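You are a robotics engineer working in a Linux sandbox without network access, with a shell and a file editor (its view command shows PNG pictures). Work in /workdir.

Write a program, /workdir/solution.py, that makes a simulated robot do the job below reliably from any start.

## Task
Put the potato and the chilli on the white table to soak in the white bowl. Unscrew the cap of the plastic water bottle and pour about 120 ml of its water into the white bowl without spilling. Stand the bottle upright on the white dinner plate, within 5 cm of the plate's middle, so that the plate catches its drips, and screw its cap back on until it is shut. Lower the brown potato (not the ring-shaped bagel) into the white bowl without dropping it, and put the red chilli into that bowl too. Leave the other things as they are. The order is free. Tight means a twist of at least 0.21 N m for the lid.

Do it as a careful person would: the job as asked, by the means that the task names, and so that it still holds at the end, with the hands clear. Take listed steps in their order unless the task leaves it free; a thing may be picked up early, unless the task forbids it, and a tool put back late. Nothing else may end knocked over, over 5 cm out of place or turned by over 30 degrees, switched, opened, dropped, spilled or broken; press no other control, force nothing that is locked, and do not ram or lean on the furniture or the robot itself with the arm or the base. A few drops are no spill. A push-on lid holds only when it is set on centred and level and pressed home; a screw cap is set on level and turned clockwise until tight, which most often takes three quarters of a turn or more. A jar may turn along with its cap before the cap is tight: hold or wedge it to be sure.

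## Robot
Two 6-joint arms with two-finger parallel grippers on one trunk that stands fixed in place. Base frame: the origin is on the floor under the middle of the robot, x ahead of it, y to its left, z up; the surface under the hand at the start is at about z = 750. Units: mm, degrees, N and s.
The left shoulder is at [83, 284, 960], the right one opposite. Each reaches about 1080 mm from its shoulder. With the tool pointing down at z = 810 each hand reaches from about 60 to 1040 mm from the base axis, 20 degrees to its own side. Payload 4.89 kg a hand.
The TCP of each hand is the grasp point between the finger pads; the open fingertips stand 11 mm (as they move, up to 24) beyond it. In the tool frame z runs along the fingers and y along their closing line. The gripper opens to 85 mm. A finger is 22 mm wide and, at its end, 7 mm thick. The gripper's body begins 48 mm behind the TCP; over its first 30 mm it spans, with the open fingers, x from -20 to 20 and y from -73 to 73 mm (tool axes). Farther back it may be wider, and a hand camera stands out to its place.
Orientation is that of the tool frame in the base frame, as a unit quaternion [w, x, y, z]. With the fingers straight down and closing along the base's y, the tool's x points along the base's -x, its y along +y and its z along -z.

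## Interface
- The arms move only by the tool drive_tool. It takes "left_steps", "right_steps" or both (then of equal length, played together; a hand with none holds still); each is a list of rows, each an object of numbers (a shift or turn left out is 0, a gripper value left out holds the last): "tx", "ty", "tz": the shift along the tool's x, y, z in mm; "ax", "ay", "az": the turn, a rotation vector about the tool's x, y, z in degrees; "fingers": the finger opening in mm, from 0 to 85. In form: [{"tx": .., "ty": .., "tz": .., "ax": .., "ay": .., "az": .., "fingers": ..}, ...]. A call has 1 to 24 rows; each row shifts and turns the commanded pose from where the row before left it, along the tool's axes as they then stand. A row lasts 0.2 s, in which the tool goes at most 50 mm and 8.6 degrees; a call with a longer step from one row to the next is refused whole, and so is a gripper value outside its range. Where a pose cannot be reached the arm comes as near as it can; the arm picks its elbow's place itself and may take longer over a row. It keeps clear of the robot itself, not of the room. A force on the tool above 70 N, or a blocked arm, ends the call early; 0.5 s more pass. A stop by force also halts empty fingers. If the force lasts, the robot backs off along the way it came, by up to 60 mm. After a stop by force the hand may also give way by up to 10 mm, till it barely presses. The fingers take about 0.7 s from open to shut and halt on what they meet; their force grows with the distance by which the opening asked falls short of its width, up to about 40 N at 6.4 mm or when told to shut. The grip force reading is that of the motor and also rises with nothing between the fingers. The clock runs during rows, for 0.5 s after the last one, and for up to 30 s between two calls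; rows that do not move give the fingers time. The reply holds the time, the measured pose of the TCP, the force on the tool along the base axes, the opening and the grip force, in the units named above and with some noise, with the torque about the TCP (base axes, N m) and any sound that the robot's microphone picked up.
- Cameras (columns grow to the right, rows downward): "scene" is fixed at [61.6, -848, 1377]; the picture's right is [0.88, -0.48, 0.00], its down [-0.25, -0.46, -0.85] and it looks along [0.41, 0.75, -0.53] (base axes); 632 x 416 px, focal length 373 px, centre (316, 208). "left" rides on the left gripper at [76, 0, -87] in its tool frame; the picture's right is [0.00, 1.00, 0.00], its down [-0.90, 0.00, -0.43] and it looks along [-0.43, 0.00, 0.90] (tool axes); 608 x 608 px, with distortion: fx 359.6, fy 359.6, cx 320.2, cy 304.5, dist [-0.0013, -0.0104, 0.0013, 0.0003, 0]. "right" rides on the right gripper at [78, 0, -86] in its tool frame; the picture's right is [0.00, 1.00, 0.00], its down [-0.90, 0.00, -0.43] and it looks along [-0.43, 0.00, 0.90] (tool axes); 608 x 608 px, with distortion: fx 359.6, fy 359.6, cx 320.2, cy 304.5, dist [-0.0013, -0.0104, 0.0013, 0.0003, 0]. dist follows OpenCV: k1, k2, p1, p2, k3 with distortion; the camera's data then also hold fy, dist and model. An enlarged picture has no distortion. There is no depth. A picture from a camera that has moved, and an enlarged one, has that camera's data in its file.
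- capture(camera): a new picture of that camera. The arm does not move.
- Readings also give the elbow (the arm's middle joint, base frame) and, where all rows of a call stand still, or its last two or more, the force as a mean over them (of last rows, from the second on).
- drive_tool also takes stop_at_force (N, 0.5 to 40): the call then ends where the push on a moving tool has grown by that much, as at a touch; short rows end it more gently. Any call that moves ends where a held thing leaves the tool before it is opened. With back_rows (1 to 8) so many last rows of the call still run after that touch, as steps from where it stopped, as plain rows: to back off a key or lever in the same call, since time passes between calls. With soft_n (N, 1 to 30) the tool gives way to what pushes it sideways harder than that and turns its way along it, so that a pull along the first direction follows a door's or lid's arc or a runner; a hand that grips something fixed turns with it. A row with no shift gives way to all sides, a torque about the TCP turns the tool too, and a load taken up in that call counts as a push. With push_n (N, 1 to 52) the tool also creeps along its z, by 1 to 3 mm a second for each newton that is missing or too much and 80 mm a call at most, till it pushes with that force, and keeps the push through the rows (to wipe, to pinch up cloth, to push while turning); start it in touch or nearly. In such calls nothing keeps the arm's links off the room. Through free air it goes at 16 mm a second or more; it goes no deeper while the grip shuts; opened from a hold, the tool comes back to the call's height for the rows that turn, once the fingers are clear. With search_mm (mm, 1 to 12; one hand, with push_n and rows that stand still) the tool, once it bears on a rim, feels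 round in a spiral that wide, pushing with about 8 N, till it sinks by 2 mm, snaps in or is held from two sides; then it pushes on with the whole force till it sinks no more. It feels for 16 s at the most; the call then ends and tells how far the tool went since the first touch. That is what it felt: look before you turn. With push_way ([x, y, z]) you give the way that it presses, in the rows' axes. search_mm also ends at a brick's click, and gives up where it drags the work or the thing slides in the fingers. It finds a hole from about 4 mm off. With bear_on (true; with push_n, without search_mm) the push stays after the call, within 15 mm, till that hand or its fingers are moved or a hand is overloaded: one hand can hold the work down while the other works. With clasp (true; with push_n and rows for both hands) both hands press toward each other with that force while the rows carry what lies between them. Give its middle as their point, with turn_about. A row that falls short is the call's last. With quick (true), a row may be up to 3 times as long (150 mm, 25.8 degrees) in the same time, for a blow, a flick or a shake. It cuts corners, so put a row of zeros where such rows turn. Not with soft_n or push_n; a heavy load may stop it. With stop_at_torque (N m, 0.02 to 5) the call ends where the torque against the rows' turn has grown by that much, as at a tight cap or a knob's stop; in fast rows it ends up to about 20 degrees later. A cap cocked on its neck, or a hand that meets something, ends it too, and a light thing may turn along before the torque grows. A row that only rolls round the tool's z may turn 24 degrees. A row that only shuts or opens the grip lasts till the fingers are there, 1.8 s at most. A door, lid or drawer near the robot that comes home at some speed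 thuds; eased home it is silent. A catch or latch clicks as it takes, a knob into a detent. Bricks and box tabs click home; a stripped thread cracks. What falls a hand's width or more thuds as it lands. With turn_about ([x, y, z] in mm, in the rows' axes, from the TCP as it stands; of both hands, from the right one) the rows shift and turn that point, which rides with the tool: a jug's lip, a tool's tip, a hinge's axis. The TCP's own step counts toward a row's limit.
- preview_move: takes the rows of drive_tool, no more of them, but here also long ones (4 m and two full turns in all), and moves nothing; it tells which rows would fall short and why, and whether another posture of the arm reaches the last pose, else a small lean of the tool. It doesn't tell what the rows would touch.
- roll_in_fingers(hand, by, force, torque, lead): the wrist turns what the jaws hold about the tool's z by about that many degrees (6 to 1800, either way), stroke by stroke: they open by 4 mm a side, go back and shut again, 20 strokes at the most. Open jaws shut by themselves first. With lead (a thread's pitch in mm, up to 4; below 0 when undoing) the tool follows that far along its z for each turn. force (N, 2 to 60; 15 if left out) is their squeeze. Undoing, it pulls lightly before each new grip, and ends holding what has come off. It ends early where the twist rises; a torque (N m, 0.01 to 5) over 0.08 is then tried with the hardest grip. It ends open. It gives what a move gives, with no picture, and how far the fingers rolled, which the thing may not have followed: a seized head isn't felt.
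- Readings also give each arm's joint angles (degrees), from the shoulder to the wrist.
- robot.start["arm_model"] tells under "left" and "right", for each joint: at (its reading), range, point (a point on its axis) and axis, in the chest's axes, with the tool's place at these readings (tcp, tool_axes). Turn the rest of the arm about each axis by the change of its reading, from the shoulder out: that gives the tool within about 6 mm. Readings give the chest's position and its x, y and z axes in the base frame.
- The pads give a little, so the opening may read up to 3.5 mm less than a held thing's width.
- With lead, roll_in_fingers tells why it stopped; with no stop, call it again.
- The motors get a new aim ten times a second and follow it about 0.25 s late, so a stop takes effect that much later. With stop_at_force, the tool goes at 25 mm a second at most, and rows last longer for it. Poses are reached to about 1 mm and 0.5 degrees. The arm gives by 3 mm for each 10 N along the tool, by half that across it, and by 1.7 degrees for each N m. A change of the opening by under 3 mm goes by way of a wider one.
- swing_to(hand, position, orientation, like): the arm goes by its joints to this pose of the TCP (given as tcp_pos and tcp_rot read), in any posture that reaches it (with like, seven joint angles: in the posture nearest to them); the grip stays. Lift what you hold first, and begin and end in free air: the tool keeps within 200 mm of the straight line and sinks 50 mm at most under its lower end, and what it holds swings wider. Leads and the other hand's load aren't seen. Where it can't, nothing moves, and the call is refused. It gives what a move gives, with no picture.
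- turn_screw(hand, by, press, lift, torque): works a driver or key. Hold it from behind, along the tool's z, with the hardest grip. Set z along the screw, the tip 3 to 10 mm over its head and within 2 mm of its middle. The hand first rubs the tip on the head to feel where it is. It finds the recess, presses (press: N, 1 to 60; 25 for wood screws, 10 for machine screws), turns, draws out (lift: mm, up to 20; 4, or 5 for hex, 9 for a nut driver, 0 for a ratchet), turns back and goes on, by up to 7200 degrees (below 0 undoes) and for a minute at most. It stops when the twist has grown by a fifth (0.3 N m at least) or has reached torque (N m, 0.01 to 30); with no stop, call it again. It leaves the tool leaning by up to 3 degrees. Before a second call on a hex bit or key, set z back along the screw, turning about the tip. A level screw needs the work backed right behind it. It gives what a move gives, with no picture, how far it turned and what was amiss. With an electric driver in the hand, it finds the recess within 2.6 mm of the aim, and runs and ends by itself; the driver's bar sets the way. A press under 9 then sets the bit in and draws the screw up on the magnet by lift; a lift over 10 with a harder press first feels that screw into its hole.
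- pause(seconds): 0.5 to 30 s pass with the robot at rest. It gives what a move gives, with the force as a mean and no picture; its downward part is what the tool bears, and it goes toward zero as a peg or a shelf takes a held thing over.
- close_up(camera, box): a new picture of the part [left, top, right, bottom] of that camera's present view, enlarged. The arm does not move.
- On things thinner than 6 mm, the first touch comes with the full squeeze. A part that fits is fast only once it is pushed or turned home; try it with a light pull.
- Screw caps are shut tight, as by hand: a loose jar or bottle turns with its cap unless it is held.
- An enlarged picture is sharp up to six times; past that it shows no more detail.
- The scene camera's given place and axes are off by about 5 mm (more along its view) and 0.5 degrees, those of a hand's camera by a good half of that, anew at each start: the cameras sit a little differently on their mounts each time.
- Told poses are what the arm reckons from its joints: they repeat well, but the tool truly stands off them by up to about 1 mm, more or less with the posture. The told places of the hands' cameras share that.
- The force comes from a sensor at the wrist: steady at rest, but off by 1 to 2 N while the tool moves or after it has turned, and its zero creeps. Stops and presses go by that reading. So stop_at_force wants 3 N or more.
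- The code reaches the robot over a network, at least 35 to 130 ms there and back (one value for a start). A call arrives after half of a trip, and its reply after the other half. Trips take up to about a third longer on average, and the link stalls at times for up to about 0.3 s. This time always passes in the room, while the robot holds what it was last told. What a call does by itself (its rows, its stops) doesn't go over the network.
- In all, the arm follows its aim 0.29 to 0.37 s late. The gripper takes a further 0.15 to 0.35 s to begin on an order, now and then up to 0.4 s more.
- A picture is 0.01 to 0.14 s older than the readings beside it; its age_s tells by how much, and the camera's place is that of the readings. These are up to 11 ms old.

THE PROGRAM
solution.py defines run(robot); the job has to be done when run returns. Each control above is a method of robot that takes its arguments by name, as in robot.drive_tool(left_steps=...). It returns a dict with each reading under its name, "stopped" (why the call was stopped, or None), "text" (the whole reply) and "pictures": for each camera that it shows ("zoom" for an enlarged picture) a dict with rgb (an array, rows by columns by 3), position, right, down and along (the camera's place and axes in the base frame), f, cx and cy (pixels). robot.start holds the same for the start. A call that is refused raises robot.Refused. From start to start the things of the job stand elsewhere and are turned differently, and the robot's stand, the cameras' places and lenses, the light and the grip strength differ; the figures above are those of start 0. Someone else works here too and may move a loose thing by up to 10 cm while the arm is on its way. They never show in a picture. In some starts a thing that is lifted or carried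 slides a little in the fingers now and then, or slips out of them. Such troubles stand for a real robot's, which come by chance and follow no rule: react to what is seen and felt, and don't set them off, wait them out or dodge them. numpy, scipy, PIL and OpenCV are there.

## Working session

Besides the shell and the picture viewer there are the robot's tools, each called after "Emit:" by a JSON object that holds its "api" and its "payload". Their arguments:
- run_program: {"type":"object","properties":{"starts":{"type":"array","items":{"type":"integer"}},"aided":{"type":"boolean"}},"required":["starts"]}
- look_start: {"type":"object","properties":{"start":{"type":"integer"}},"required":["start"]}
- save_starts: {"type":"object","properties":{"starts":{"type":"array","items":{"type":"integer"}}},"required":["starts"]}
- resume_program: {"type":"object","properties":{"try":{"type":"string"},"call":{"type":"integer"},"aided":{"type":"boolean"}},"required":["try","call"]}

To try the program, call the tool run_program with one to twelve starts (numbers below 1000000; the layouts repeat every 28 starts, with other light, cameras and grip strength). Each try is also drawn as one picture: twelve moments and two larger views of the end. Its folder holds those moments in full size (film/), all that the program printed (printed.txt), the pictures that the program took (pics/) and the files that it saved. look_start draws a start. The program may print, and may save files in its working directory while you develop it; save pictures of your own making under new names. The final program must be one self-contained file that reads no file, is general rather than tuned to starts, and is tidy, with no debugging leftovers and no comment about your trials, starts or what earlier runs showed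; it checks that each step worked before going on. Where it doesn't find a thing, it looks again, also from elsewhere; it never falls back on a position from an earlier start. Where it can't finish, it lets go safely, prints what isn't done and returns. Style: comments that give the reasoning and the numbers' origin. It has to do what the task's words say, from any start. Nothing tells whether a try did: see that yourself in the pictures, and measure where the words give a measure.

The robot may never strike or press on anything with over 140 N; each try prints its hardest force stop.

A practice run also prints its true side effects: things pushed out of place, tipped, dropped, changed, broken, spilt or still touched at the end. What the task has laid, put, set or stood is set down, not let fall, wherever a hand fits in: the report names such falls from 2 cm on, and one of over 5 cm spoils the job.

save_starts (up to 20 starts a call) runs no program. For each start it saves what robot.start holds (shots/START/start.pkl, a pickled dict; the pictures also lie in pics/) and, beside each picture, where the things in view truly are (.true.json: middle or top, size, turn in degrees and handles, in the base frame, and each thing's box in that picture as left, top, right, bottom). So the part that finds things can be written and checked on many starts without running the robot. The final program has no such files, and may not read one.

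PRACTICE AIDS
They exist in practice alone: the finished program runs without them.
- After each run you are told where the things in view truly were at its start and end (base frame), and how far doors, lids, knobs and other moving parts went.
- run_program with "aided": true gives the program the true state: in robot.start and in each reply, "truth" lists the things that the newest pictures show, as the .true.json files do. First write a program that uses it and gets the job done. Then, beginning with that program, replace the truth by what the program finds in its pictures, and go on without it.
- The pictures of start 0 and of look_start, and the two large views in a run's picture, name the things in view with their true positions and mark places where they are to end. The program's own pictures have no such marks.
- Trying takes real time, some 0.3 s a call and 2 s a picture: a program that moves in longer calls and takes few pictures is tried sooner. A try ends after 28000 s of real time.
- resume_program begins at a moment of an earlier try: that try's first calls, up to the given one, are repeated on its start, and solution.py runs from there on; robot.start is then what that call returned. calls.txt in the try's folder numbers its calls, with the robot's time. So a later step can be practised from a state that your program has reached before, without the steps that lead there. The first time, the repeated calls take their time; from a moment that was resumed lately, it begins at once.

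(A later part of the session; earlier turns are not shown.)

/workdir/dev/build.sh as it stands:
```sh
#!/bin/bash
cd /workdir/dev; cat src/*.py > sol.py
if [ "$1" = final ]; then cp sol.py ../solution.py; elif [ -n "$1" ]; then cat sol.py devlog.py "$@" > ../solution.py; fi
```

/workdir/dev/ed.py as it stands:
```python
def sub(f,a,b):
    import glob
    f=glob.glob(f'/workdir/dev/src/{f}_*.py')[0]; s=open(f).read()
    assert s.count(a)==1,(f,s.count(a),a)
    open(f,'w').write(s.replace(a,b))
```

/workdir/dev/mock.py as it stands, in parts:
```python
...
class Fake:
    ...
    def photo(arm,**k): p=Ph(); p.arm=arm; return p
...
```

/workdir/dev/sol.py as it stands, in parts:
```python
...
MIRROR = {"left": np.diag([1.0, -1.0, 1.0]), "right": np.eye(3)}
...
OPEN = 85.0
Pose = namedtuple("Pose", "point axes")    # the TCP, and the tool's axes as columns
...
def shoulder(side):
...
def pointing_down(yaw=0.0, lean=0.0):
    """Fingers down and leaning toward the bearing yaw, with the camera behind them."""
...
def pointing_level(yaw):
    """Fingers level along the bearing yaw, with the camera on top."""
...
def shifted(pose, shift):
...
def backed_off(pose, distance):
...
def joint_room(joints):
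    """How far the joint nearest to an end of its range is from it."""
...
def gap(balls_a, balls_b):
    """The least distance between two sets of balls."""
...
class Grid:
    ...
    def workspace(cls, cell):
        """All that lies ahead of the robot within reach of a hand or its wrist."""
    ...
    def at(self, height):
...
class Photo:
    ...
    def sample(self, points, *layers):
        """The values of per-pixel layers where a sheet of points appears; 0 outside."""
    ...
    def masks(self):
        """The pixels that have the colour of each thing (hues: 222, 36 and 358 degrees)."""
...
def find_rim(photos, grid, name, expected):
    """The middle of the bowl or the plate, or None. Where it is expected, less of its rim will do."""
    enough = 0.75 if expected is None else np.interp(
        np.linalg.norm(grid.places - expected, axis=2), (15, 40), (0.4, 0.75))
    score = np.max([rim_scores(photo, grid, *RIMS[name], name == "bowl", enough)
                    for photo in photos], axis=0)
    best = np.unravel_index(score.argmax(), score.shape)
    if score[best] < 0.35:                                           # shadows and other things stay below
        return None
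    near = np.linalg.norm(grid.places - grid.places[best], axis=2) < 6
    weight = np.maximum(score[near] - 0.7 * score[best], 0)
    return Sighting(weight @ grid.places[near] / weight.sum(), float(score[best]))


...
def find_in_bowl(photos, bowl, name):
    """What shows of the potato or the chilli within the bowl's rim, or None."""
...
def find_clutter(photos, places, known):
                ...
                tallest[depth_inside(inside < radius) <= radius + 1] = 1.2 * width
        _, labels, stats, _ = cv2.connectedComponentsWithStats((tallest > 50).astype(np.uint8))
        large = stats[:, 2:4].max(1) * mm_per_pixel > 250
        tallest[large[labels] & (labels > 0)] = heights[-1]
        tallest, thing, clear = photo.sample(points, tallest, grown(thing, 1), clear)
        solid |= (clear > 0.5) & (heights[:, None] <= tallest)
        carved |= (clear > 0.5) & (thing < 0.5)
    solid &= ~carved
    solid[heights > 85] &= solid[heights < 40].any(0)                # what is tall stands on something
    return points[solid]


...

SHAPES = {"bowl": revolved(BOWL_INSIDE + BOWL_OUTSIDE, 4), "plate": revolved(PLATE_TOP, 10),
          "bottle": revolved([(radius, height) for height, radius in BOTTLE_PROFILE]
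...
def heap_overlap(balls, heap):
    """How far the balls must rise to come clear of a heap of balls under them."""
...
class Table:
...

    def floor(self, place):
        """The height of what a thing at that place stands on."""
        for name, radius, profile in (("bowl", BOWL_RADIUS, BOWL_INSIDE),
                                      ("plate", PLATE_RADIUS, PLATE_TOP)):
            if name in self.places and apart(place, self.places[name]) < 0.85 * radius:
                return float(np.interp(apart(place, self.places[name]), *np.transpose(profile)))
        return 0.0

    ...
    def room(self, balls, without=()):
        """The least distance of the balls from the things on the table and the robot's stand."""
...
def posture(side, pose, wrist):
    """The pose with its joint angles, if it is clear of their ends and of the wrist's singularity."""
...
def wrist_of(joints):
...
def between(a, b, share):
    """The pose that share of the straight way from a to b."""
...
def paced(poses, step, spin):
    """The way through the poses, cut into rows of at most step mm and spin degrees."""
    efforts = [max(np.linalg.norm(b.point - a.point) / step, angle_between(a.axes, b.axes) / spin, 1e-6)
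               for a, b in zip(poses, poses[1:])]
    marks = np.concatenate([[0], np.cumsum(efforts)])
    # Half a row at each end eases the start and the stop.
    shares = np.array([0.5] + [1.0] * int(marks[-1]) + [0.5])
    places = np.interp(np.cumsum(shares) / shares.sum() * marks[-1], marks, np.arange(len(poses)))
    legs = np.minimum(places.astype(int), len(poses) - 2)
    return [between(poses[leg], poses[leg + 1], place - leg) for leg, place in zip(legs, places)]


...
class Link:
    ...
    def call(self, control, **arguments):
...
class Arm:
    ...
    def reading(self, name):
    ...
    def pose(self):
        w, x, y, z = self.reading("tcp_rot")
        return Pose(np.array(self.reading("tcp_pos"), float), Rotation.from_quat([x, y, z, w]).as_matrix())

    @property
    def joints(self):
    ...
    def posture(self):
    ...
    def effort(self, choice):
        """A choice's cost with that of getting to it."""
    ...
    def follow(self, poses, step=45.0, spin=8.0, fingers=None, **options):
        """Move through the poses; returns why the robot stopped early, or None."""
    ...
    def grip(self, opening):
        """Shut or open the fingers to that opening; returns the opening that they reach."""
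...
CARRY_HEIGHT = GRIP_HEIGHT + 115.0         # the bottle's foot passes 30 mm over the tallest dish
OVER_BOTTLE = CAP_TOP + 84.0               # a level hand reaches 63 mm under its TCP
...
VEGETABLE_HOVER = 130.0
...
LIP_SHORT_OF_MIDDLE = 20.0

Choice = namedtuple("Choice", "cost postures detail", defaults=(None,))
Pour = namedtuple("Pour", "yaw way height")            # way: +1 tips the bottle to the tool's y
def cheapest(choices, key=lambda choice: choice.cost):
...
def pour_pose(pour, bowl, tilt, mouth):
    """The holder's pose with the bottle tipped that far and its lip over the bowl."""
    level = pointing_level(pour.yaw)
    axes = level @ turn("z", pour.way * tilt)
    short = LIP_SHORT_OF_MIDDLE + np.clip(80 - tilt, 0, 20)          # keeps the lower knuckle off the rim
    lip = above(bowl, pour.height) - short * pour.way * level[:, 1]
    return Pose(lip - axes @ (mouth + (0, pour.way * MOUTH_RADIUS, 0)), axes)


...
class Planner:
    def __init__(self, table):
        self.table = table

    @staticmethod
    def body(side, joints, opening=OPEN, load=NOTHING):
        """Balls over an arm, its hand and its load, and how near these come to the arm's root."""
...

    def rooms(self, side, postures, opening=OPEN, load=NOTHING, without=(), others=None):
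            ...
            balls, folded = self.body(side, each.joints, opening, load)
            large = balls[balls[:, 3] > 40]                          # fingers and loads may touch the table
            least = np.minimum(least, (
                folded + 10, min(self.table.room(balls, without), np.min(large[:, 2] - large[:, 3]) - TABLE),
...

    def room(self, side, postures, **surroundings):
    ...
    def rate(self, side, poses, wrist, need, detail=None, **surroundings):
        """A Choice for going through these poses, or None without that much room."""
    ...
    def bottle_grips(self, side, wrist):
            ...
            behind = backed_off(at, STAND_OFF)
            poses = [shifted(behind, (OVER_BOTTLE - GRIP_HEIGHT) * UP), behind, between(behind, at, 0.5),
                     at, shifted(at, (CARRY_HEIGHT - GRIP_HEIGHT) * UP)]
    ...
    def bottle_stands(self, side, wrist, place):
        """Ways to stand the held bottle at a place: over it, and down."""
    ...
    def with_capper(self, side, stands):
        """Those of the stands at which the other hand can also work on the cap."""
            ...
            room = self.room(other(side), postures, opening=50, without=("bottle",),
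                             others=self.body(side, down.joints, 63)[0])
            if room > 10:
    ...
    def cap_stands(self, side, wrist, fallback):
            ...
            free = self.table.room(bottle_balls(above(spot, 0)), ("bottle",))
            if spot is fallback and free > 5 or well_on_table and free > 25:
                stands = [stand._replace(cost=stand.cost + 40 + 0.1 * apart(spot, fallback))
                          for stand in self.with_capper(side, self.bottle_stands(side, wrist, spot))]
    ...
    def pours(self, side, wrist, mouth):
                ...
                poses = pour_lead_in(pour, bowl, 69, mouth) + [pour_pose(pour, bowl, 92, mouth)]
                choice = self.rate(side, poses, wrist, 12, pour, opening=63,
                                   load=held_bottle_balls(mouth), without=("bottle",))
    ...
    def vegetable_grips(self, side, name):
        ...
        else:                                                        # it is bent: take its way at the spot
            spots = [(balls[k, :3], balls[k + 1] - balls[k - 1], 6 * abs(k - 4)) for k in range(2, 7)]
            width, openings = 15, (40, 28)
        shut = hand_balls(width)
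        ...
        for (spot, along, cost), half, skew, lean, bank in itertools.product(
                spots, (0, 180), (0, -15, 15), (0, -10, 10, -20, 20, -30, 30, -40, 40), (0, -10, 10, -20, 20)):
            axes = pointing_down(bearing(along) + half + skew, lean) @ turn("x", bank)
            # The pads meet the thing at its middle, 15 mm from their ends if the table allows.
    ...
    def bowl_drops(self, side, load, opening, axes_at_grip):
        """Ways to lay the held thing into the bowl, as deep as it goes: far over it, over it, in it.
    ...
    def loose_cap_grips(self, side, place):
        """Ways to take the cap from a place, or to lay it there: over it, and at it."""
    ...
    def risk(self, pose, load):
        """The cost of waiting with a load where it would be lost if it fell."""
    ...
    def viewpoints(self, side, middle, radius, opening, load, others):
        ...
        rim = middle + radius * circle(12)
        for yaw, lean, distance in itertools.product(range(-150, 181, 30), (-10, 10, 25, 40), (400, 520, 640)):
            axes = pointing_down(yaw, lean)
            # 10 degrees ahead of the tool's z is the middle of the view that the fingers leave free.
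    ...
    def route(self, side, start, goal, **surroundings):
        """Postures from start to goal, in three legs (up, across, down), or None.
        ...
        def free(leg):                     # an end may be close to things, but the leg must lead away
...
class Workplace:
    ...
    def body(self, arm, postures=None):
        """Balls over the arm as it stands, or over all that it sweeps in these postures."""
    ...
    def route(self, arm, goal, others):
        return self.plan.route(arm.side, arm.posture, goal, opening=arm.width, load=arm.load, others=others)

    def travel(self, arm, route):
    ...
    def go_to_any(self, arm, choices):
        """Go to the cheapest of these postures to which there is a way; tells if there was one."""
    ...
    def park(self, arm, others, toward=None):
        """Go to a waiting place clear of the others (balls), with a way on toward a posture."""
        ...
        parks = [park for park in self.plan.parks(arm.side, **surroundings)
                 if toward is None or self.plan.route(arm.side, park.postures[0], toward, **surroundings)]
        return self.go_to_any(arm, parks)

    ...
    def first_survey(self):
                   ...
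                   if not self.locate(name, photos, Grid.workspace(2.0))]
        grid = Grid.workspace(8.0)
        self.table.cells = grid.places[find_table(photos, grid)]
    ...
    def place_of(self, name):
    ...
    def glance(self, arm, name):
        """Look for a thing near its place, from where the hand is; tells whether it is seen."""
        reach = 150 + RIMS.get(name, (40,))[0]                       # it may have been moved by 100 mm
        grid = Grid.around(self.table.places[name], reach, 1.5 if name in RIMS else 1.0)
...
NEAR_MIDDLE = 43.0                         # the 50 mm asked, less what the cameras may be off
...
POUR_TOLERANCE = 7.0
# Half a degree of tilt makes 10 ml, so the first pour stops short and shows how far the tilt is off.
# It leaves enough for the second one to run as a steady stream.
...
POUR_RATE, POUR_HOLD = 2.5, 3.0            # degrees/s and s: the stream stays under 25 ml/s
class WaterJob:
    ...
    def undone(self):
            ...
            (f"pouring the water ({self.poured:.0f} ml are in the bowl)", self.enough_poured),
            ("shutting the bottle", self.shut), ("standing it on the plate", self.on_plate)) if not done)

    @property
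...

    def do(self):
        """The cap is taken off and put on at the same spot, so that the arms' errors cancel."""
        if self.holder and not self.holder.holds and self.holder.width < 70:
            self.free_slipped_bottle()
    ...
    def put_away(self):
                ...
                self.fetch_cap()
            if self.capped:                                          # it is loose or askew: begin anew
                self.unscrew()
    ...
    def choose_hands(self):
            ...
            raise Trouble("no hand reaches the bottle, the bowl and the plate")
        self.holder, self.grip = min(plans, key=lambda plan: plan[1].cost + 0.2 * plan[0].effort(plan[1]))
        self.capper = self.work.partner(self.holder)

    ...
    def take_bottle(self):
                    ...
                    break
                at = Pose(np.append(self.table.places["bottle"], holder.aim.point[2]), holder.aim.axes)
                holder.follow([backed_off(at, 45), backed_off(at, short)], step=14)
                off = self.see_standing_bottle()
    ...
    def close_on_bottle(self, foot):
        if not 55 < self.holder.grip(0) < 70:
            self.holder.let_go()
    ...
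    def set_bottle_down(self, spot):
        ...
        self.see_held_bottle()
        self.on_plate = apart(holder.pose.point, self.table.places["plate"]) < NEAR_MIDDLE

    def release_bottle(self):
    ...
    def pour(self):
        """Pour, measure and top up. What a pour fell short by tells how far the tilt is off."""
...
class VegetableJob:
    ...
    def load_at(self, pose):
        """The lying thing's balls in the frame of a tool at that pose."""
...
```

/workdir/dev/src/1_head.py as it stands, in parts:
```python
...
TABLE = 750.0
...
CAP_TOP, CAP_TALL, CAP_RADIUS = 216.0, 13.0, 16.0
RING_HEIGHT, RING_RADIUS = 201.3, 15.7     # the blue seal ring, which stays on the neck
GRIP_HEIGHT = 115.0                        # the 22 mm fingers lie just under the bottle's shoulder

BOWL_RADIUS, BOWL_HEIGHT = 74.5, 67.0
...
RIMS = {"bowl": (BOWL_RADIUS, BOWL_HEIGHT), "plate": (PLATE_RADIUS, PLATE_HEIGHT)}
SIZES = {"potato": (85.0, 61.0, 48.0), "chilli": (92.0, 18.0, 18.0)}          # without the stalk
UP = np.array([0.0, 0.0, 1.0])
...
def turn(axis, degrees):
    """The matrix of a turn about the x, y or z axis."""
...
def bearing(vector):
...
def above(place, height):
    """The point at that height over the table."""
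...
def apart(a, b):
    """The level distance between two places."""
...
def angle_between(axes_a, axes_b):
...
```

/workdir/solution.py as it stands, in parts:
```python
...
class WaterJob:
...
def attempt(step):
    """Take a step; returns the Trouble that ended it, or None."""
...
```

```bash
cd /workdir/dev && cp -r src src_015 && cat > p5.py <<'EOF'
import glob,re
R={
(1,31):'CAPACITY_SHARE = 0.96                      # calibration: ml held per ml that the profile encloses',
(3,190):'    """The middle of the bowl or plate, or None. Where it is expected, less rim will do."""',
(3,196):'    if score[best] < 0.35:                 # shadows and other things stay below',
(3,311):'''        inside = np.linalg.norm(np.array([grid.places, at_rim]) - bowl, axis=3).max(0) < 68''',
(3,312):'''        coloured, = photo.sample(points, photo.masks[name] & photo.clear)
        footprint = grid.places[inside & (coloured > 0.5)]''',
(3,314):'''    # A part of its outline's area will do, since the other thing may hide much of it.
    share = len(best) / (0.75 * SIZES[name][0] * SIZES[name][1])''',
(3,341):'''        whole = (stats[:, cv2.CC_STAT_TOP] > 0) & (stats[:, cv2.CC_STAT_WIDTH] > 30)
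        for label in np.flatnonzero(whole):''',
(3,362):'''        # The band may be the ring, the cap, or both as one.
        for tall, over, trust in ((4.3, 0, 1), (13, 9.8, 0.3), (19, 7.5, 0.3)):''',
(3,443):'    solid[heights > 85] &= solid[heights < 40].any(0)        # what is tall stands on something',
(4,27):'    """The bottle in the holder\'s tool frame: it stands along x, with its mouth at that point."""',
(4,166):'''                   + [gap(balls, self.balls[name]) for name in self.balls if name not in without])''',
(5,9):'    """The pose with its joint angles, if clear of their ends and of the wrist\'s singularity."""',
(5,29):'''    efforts = [max(np.linalg.norm(b.point - a.point) / step,
                   angle_between(a.axes, b.axes) / spin, 1e-6)''',
(5,67):'        self.aim = self.pose               # rows go on from the commanded, not the measured pose',
(5,77):'''        return Pose(np.array(self.reading("tcp_pos"), float),
                    Rotation.from_quat([x, y, z, w]).as_matrix())''',
(5,146):'''        rows = [{"fingers": float(min(opening, OPEN))}, {}]
        self.link.call("drive_tool", **{f"{self.side}_steps": rows})''',
(6,7):"CAP_GRIP = CAP_TOP + 10.0                  # the TCP's height with the fingertips at the cap's foot",
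(6,9):"CAP_WIND = 150.0                           # the last joint before screwing: 315 degrees to go",
(6,23):'''    turned_over = wrist_of(joints_a) != wrist_of(joints_b)
    return 0.15 * np.abs(joints_a - joints_b).max() + 25 * turned_over''',
(6,30):'    short = LIP_SHORT_OF_MIDDLE + np.clip(80 - tilt, 0, 20)  # keeps the lower knuckle off the rim',
(6,40):'''    level = pointing_level(pour.yaw)
    return [Pose(end.point + left * rise * UP, level @ turn("z", pour.way * share * tilt))''',
(6,59):'        """The least room in these postures: to the arm itself, the table and the other arm."""',
(6,63):'''            large = balls[balls[:, 3] > 40]                  # fingers and loads may touch the table
            over_table = np.min(large[:, 2] - large[:, 3]) - TABLE''',
(6,65):'                folded + 10, min(self.table.room(balls, without), over_table),',
(6,82):'''        strain = max(max(30 - joint_room(each.joints), 0) + max(40 - abs(each.joints[4]), 0)
                     for each in postures)''',
(6,91):'''            poses = [shifted(behind, (OVER_BOTTLE - GRIP_HEIGHT) * UP), behind,''',
(6,92):'''                     between(behind, at, 0.5), at, shifted(at, (CARRY_HEIGHT - GRIP_HEIGHT) * UP)]''',
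(6,145):'''        every_tenth = (np.round(cells / TABLE_CELL) % 10 == 0).all(1)
        spots = sorted(cells[every_tenth], key=lambda cell: apart(cell, fallback))''',
(6,149):None,
(6,153):'''                          for stand in self.with_capper(side, stands)]''',
(6,197):'''            spots = [(balls[:, :3].mean(0), balls[-2:].sum(0) - balls[:2].sum(0), 0)]
            width, openings = 60, (OPEN, 74)''',
(6,198):'        else:                              # the chilli is bent: take its direction at each spot',
(6,199):'''            spots = [(balls[k, :3], balls[k + 1] - balls[k - 1], 6 * abs(k - 4))
                     for k in range(2, 7)]''',
(6,204):'''                spots, (0, 180), (0, -15, 15), (0, -10, 10, -20, 20, -30, 30, -40, 40),
                (0, -10, 10, -20, 20)):''',
(6,217):'''                poses = [backed_off(at, VEGETABLE_HOVER), backed_off(at, 35), at]''',
(6,218):'''                choice = self.rate(side, poses, 1, -6, opening, opening=opening, without=(name,))''',
(6,224):'        """Ways to lay the held thing deep into the bowl: far over it, over it, in it.',
(6,245):'''                           + [heap_overlap(np.vstack([thing, fingers]), each) for each in heap])''',
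(6,266):'''        if not len(load):
            return 0
        over_bowl = apart(pose.point, self.table.places["bowl"]) < BOWL_RADIUS + 35''',
(6,267):'''        return 40 * (over_bowl or not self.table.lies_under(pose.point))''',
(6,272):'''        for yaw, lean, distance in itertools.product(
                range(-150, 181, 30), (-10, 10, 25, 40), (400, 520, 640)):''',
(6,274):"            # The view that the fingers leave free has its middle 10 degrees ahead of the tool's z.",
(6,283):'''                    cost = choice.cost + 80 * hidden + 0.03 * distance + 0.2 * lean''',
(6,284):'''                    yield choice._replace(cost=cost + self.risk(choice.postures[0].pose, load))''',
(6,290):'''            pose = Pose(point, pointing_down(bearing(point - shoulder(side))))''',
(6,291):'''            choice = self.rate(side, [pose], 1, 40, opening=opening, load=load, others=others)''',
(6,305):'        def free(leg):                     # it may begin close to things, but must lead away',
(7,17):'        self.doubted = {}                  # by name: where a glance last missed a thing',
(7,28):'''        return self.plan.route(arm.side, arm.posture, goal,
                               opening=arm.width, load=arm.load, others=others)''',
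(7,30):'''    @staticmethod
    def travel(arm, route):''',
(7,31):'''        """Follow a route. Returns False if the robot refuses to turn the wrist over on it."""''',
(7,58):'''                swept = route and self.body(arm, [*itertools.chain(*route), *then])
                if route and not self.park(partner, swept):''',
(7,77):'''                 if toward is None
                 or self.plan.route(arm.side, park.postures[0], toward, **surroundings)]''',
(7,101):'''            may_be_in_bowl = name in SIZES and "bowl" in places
            found = (may_be_in_bowl and find_in_bowl(photos, places["bowl"], name)''',
(7,109):'        """Pictures by each arm from these spots. An arm with a heavy load stays where it is."""',
(7,112):'''            pose = Pose(MIRROR[arm.side] @ above((x, -y), height), pointing_down(0, lean))
            goal = posture(arm.side, pose, 1)''',
(7,116):'''            elif (gap(self.body(arm, [goal]), others) < 40
                  or not self.go_to_any(arm, [Choice(0, [goal])])):''',
(7,123):'''        pictures = self.link.robot.start["pictures"]
        start = {arm: self.photo(arm, pictures[arm.side]) for arm in self.arms}''',
(7,161):'        reach = 150 + RIMS.get(name, (40,))[0]               # it may have been moved by 100 mm',
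(7,175):'        """Go and take a proper look at a thing; returns how far it is from its last place."""',
(8,8):'TIGHT = 0.40                               # N m: twice the 0.21 asked; the holder resists more',
(8,10):'# Half a degree of tilt makes 10 ml, so the first pour stops short and shows how far the tilt is',
(8,11):'# off. It leaves enough for the second one to run as a steady stream.',
(8,24):"        self.over_ring = np.zeros(3)       # from the ring as the holder sees it to the capper's TCP",
(8,25):'        self.shut_gap = None               # between ring and cap, before the cap was first turned',
(8,34):'''            ("shutting the bottle", self.shut),
            ("standing it on the plate", self.on_plate)) if not done)''',
(8,62):'            if self.capped:                # it is loose or askew: begin anew',
(8,73):'''        self.on_plate = self.near_plate(self.work.place_of("bottle"))''',
(8,78):'        """Leave the bottle standing, if possible shut and on the plate; lay a held cap there."""',
(8,88):'''            lays = [lay for spot in spots
                    for lay in self.plan.loose_cap_grips(self.capper.side, spot)]''',
(8,89):'''            if self.work.go_to_any(self.capper, lays):''',
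(8,103):'''        self.holder, self.grip = min(
            plans, key=lambda plan: plan[1].cost + 0.2 * plan[0].effort(plan[1]))''',
(8,128):'''                at = Pose(np.append(self.table.places["bottle"], holder.aim.point[2]),
                          holder.aim.axes)''',
(8,224):'        """Bring the capper over the standing bottle; returns the point where it grips the cap."""',
(8,281):'        # The arms disagree by a mm or two. Here the cap is right over the neck: note by how much.',
(8,339):'        # Check bowl and bottle before the hand sinks below the rim, and before the water runs.',
(8,345):'''        dry, wet = (pour_pose(pour, bowl, each, self.mouth) for each in (dry_tilt, tilt))
        stopped = (holder.follow([dry], step=5, spin=1.5)''',
(8,346):'''                   or holder.follow([wet], spin=0.2 * POUR_RATE))    # a row lasts 0.2 s''',
(8,361):'        # The thread has to hold the cap before the fingers first open, so begin with one long turn.',
(9,45):'''                # Grips from the same side fare alike in the bowl, so only the cheapest is tried.
                if all(angle_between(at.axes, axes) > 90 for axes in rated):''',
(9,46):'''                    load = self.load_at(at)
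                    drop = cheapest(self.plan.bowl_drops(arm.side, load, opening, at.axes))''',
(9,107):'        for force in (3, 6):               # a light touch high up may be only the sensor\'s noise',
}
for n in range(1,10):
    f=glob.glob(f'src/{n}_*.py')[0]; L=open(f).read().split('\n'); out=[]
    for i,l in enumerate(L,1):
        if (n,i) in R:
            if len(l)<=100: print(n,i,l.strip()[:90])
            if R[n,i] is not None: out.append(R[n,i])
        else: out.append(l)
    open(f,'w').write('\n'.join(out))
from ed import sub
sub(6,'''            if spot is fallback and free > 5 or well_on_table and free > 25:
''','''            if spot is fallback and free > 5 or self.table.lies_under(spot) and free > 25:
                stands = self.bottle_stands(side, wrist, spot)
''')
sub(4,'''    def floor(self, place):''','''    def lies_under(self, place):
        """Whether the table top reaches 48 mm (half again the bottle's radius) round a place."""
        near = np.linalg.norm(self.cells - place[:2], axis=1) < 48
        return near.sum() * TABLE_CELL ** 2 > 0.95 * np.pi * 48 ** 2

    def floor(self, place):''')
sub(4,'''SHAPES = {''','''TABLE_CELL = 8.0                           # the spacing of the map of the table and its clutter
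SHAPES = {''')
sub(7,'Grid.workspace(8.0)','Grid.workspace(TABLE_CELL)')
sub(8,'''        self.on_plate = apart(holder.pose.point, self.table.places["plate"]) < NEAR_MIDDLE
''','''        self.on_plate = self.near_plate(holder.pose.point)
''')
sub(8,'''    def do(self):''','''    def near_plate(self, place):
        return apart(place, self.table.places["plate"]) < NEAR_MIDDLE

    def do(self):''')
sub(1,'''GRIP_HEIGHT = 115.0 ''','''GRIP_WIDTH = 63.0                          # the bottle's width, less what the pads give
GRIP_HEIGHT = 115.0 ''')
sub(6,'down.joints, 63)','down.joints, GRIP_WIDTH)'); sub(6,'opening=63,','opening=GRIP_WIDTH,')
sub(8,'if not 55 < self.holder.grip(0) < 70:','if abs(self.holder.grip(0) - GRIP_WIDTH) > 7:')
sub(8,'self.holder.width < 70:','self.holder.width < GRIP_WIDTH:')
sub(6,'''Choice = namedtuple(''','''# A cost only ranks choices. Its unit is about a mm of room lacking or a degree of a joint's reserve.
Choice = namedtuple(''')
EOF
python p5.py && ./build.sh && awk 'length>100{print substr(FILENAME,5,1)":"FNR": "$0}' src/*.py; diff <(cat src_015/[4678]*.py) <(cat src/[4678]*.py) | grep -c .; (python mock.py "range(0,28,2)" > m0.txt & python mock.py "range(1,28,2)" > m1.txt; wait; cat m0.txt m1.txt | cut -c1-120)
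```

```text
6 92 at, shifted(at, (CARRY_HEIGHT - GRIP_HEIGHT) * UP)]
6 218 opening, opening=opening, without=(name,))
6 266 over_table = np.sum(np.linalg.norm(self.table.cells - pose.point[:2], axis=1) < 48) > 100
6 284 + self.risk(choice.postures[0].pose, load))
6 291 opening=opening, load=load, others=others)
7 30 def travel(self, arm, route):
8 11 # It leaves enough for the second one to run as a steady stream.
8 88 if self.work.go_to_any(self.capper, [grip for spot in spots for grip in
8 345 stopped = (holder.follow([pour_pose(pour, bowl, dry_tilt, self.mouth)], step=5, spin=1.5)
6:14: # A cost only ranks choices. Its unit is about a mm of room lacking or a degree of a joint's reserve.
301
 0 right t=160 cpu 8 | z 798 t=185 cpu 10 | z 845 t=211 cpu 24 swings 0 gap 48 
 2 left t=150 cpu 8 | z 798 t=176 cpu 11 | z 843 t=199 cpu 18 swings 2 gap 38 
 4 left t=152 cpu 10 | z 798 t=176 cpu 12 | z 844 t=203 cpu 32 swings 2 gap 48 
 6 left t=154 cpu 8 | z 798 t=179 cpu 10 | z 840 t=208 cpu 20 swings 2 gap 47 
 8 right t=157 cpu 7 | z 798 t=187 cpu 10 | z 844 t=214 cpu 22 swings 0 gap 46 
10 left t=154 cpu 10 | z 798 t=180 cpu 14 | z 843 t=211 cpu 19 swings 2 gap 47 
12 right t=175 cpu 6 | z 798 t=200 cpu 9 | z 844 t=225 cpu 15 swings 2 gap 45 
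14 left t=153 cpu 9 | z 798 t=178 cpu 10 | z 841 t=203 cpu 20 swings 2 gap 48 
16 left t=151 cpu 9 | z 800 t=176 cpu 14 | z 843 t=200 cpu 18 swings 2 gap 48 
18 left t=159 cpu 9 | z 798 t=185 cpu 14 | z 843 t=208 cpu 18 swings 2 gap 48 
20 left t=155 cpu 9 | z 798 t=180 cpu 12 | z 838 t=210 cpu 26 swings 2 gap 48 
22 right t=171 cpu 8 | z 798 t=197 cpu 12 | z 842 t=220 cpu 26 swings 2 gap 35 
24 left t=153 cpu 10 | z 798 t=178 cpu 15 | z 840 t=205 cpu 22 swings 2 gap 48 
26 left t=157 cpu 8 | z 798 t=183 cpu 11 | z 841 t=211 cpu 19 swings 2 gap 24 
 1 left t=142 cpu 10 | z 798 t=169 cpu 14 | z 840 t=198 cpu 24 swings 0 gap 46 
 3 left t=150 cpu 10 | z 798 t=174 cpu 12 | z 843 t=198 cpu 18 swings 0 gap 46 
 5 left t=149 cpu 12 | z 798 t=174 cpu 18 | z 841 t=199 cpu 26 swings 0 gap 46 
 7 left t=156 cpu 9 | z 798 t=182 cpu 13 | z 840 t=210 cpu 25 swings 2 gap 48 
 9 left t=170 cpu 10 | z 798 t=195 cpu 11 | z 843 t=222 cpu 16 swings 2 gap 48 
11 left t=158 cpu 9 | z 798 t=182 cpu 10 | z 840 t=207 cpu 17 swings 2 gap 48 
13 right t=169 cpu 11 | z 798 t=195 cpu 14 | z 840 t=221 cpu 24 swings 2 gap 37 
15 right t=155 cpu 9 | z 798 t=181 cpu 11 | z 839 t=210 cpu 21 swings 0 gap 46 
17 left t=160 cpu 9 | z 800 t=186 cpu 13 | z 843 t=210 cpu 21 swings 2 gap 48 
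19 left t=150 cpu 8 | z 798 t=175 cpu 13 | z 841 t=204 cpu 26 swings 2 gap 48 
21 right t=170 cpu 9 | z 798 t=195 cpu 13 | z 843 t=219 cpu 20 swings 2 gap 45 
23 left t=158 cpu 9 | z 800 t=185 cpu 16 | z 843 t=211 cpu 21 swings 2 gap 48 
25 left t=156 cpu 9 | z 798 t=181 cpu 13 | z 843 t=208 cpu 20 swings 2 gap 47 
27 left t=152 cpu 9 | z 799 t=178 cpu 14 | z 842 t=204 cpu 25 swings 2 gap 45 
```

```bash
cd /workdir/dev && cat > p6.py <<'EOF'
from ed import sub
sub(6,"# A cost only ranks choices. Its unit is about a mm of room lacking or a degree of a joint's reserve.","# A cost only ranks choices. Its unit is about a mm of room or a degree of a joint's reserve.")
sub(3,"cls((80.0, -950.0), (1250.0, 950.0), cell)","cls((96.0, -912.0), (1232.0, 912.0), cell)")
sub(9,'''    """Take a step; returns the Trouble that ended it, or None."""
    try:
        step()
    except Trouble as trouble:''','''    """Take a step; returns what ended it early, or None."""
    try:
        step()
    except (Trouble, ValueError, cv2.error) as trouble:      # an odd picture may defeat a fit''')
sub(9,'''    for job in (WaterJob(work), VegetableJob''','''    water = WaterJob(work)
    for job in (water, VegetableJob''')
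sub(9,'''    attempt(work.clear_hands)
''','''    trouble = attempt(work.clear_hands)
    if trouble:
        print(f"Not done: bringing the hands clear ({trouble}).")
    print(f"About {water.poured:.0f} ml of water are in the bowl.")
''')
EOF
python p6.py && ./build.sh final && python mock.py "[0,9]" && cp -r src src_016 && sed -n '/^class WaterJob/,/def choose_hands/p' ../solution.py && tail -40 ../solution.py; grep -n -i "trial\|start [0-9]\|earlier run\|debug\|open(" ../solution.py; python -c "
S=[3000,3013,4099,5000,6001,8200,9010,11111,22222,33333,44444,55559]; print([s%28 for s in S])"
```

```text
 0 right t=160 cpu 8 | z 798 t=185 cpu 9 | z 845 t=211 cpu 19 swings 0 gap 48 
 9 left t=170 cpu 8 | z 798 t=195 cpu 9 | z 843 t=222 cpu 14 swings 2 gap 48 
class WaterJob:
    def __init__(self, work):
        self.work, self.table, self.plan = work, work.table, work.plan
        self.holder = self.capper = None
        self.grip = None                   # the Choice by which the bottle was taken
        self.ring = RING_IN_HAND           # where the holder's camera last saw the seal ring
        self.foot = None                   # the height at which the held bottle stands, if it does
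        self.origin = None                 # where it was taken from
        self.over_ring = np.zeros(3)       # from the ring as the holder sees it to the capper's TCP
        self.shut_gap = None               # between ring and cap, before the cap was first turned
        self.full = None                   # the ml in the bottle before the pour
        self.poured = 0.0
        self.capped = self.shut = True
        self.on_plate = False

    def undone(self):
        return ", ".join(what for what, done in (
            (f"pouring the water ({self.poured:.0f} ml are in the bowl)", self.enough_poured),
            ("shutting the bottle", self.shut),
            ("standing it on the plate", self.on_plate)) if not done)

    @property
    def enough_poured(self):
        return self.poured > POUR_ML - POUR_TOLERANCE

    def near_plate(self, place):
        return apart(place, self.table.places["plate"]) < NEAR_MIDDLE

    def do(self):
        """The cap is taken off and put on at the same spot, so that the arms' errors cancel."""
        if self.holder and not self.holder.holds and self.holder.width < GRIP_WIDTH:
            self.free_slipped_bottle()
        if self.undone() and not (self.holder and self.holder.holds):
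            self.take_bottle()
        if not (self.capped or self.capper.holds):
            attempt(self.fetch_cap)
        if not self.enough_poured:
            if self.capped:
                self.stand_bottle(for_cap=True)
                self.unscrew()
            self.pour()
        self.put_away()
        self.work.clear_hands()
        self.check_stand()

    def put_away(self):
        if not self.shut:
            self.stand_bottle(for_cap=True)
            if not (self.capped or self.capper.holds):
                self.fetch_cap()
            if self.capped:                # it is loose or askew: begin anew
                self.unscrew()
            self.screw_on()
        if not self.on_plate:
            self.stand_bottle(for_cap=False)
        if self.holder.holds:
            self.release_bottle()

    def check_stand(self):
        """With the hands clear, see that the bottle stands near the plate's middle."""
        self.work.look_again(self.capper, "plate")
        self.on_plate = self.near_plate(self.work.place_of("bottle"))
        if not self.on_plate:
            raise Trouble("the bottle is off the plate's middle")

    def give_up(self):
        """Leave the bottle standing, if possible shut and on the plate; lay a held cap there."""
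        if self.holder is None:
            return
        if self.holder.holds and attempt(self.put_away) and self.holder.holds:
            if not self.on_plate and attempt(partial(self.stand_bottle, for_cap=False)):
                self.work.go(self.holder, self.grip.postures[-1])
                self.set_bottle_down(self.grip.postures[3].pose)
            self.release_bottle()
        if self.capper.holds:
            spots = self.table.places["plate"] + 110 * circle(6)[:, :2]
            lays = [lay for spot in spots
                    for lay in self.plan.loose_cap_grips(self.capper.side, spot)]
            if self.work.go_to_any(self.capper, lays):
                self.capper.shift(-(CAP_HOVER + 5) * UP, step=3, stop_at_force=4)
                self.capper.let_go(45)
                self.capper.shift(CAP_HOVER * UP)

    def choose_hands(self):

    def give_up(self):
        """Lay a thing that is still held back where it was taken."""
        for arm in self.work.arms:
            if arm.holds == self.name:
                self.work.go(arm, self.grip.postures[0], then=self.grip.postures)
                arm.follow([self.grip.postures[-1].pose], step=5, stop_at_force=4)
                arm.let_go(self.grip.detail)
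                arm.follow([self.grip.postures[0].pose], step=25)


def attempt(step):
    """Take a step; returns what ended it early, or None."""
    try:
        step()
    except (Trouble, ValueError, cv2.error) as trouble:      # an odd picture may defeat a fit
        return trouble
    return None


def run(robot):
    work = Workplace(robot)
    trouble = attempt(work.first_survey)
    if trouble:
        print(f"Nothing is done: {trouble}.")
        return
    water = WaterJob(work)
    for job in (water, VegetableJob(work, "potato"), VegetableJob(work, "chilli")):
        # A job goes on from wherever it got to, so it is worth taking up again.
        for _ in range(4):
            trouble = attempt(job.do)
            if trouble is None:
                break
        else:
            attempt(job.give_up)
            print(f"Not done: {job.undone()} ({trouble}).")
    trouble = attempt(work.clear_hands)
    if trouble:
        print(f"Not done: bringing the hands clear ({trouble}).")
    print(f"About {water.poured:.0f} ml of water are in the bowl.")
[4, 17, 11, 16, 9, 24, 22, 23, 18, 13, 8, 7]
```

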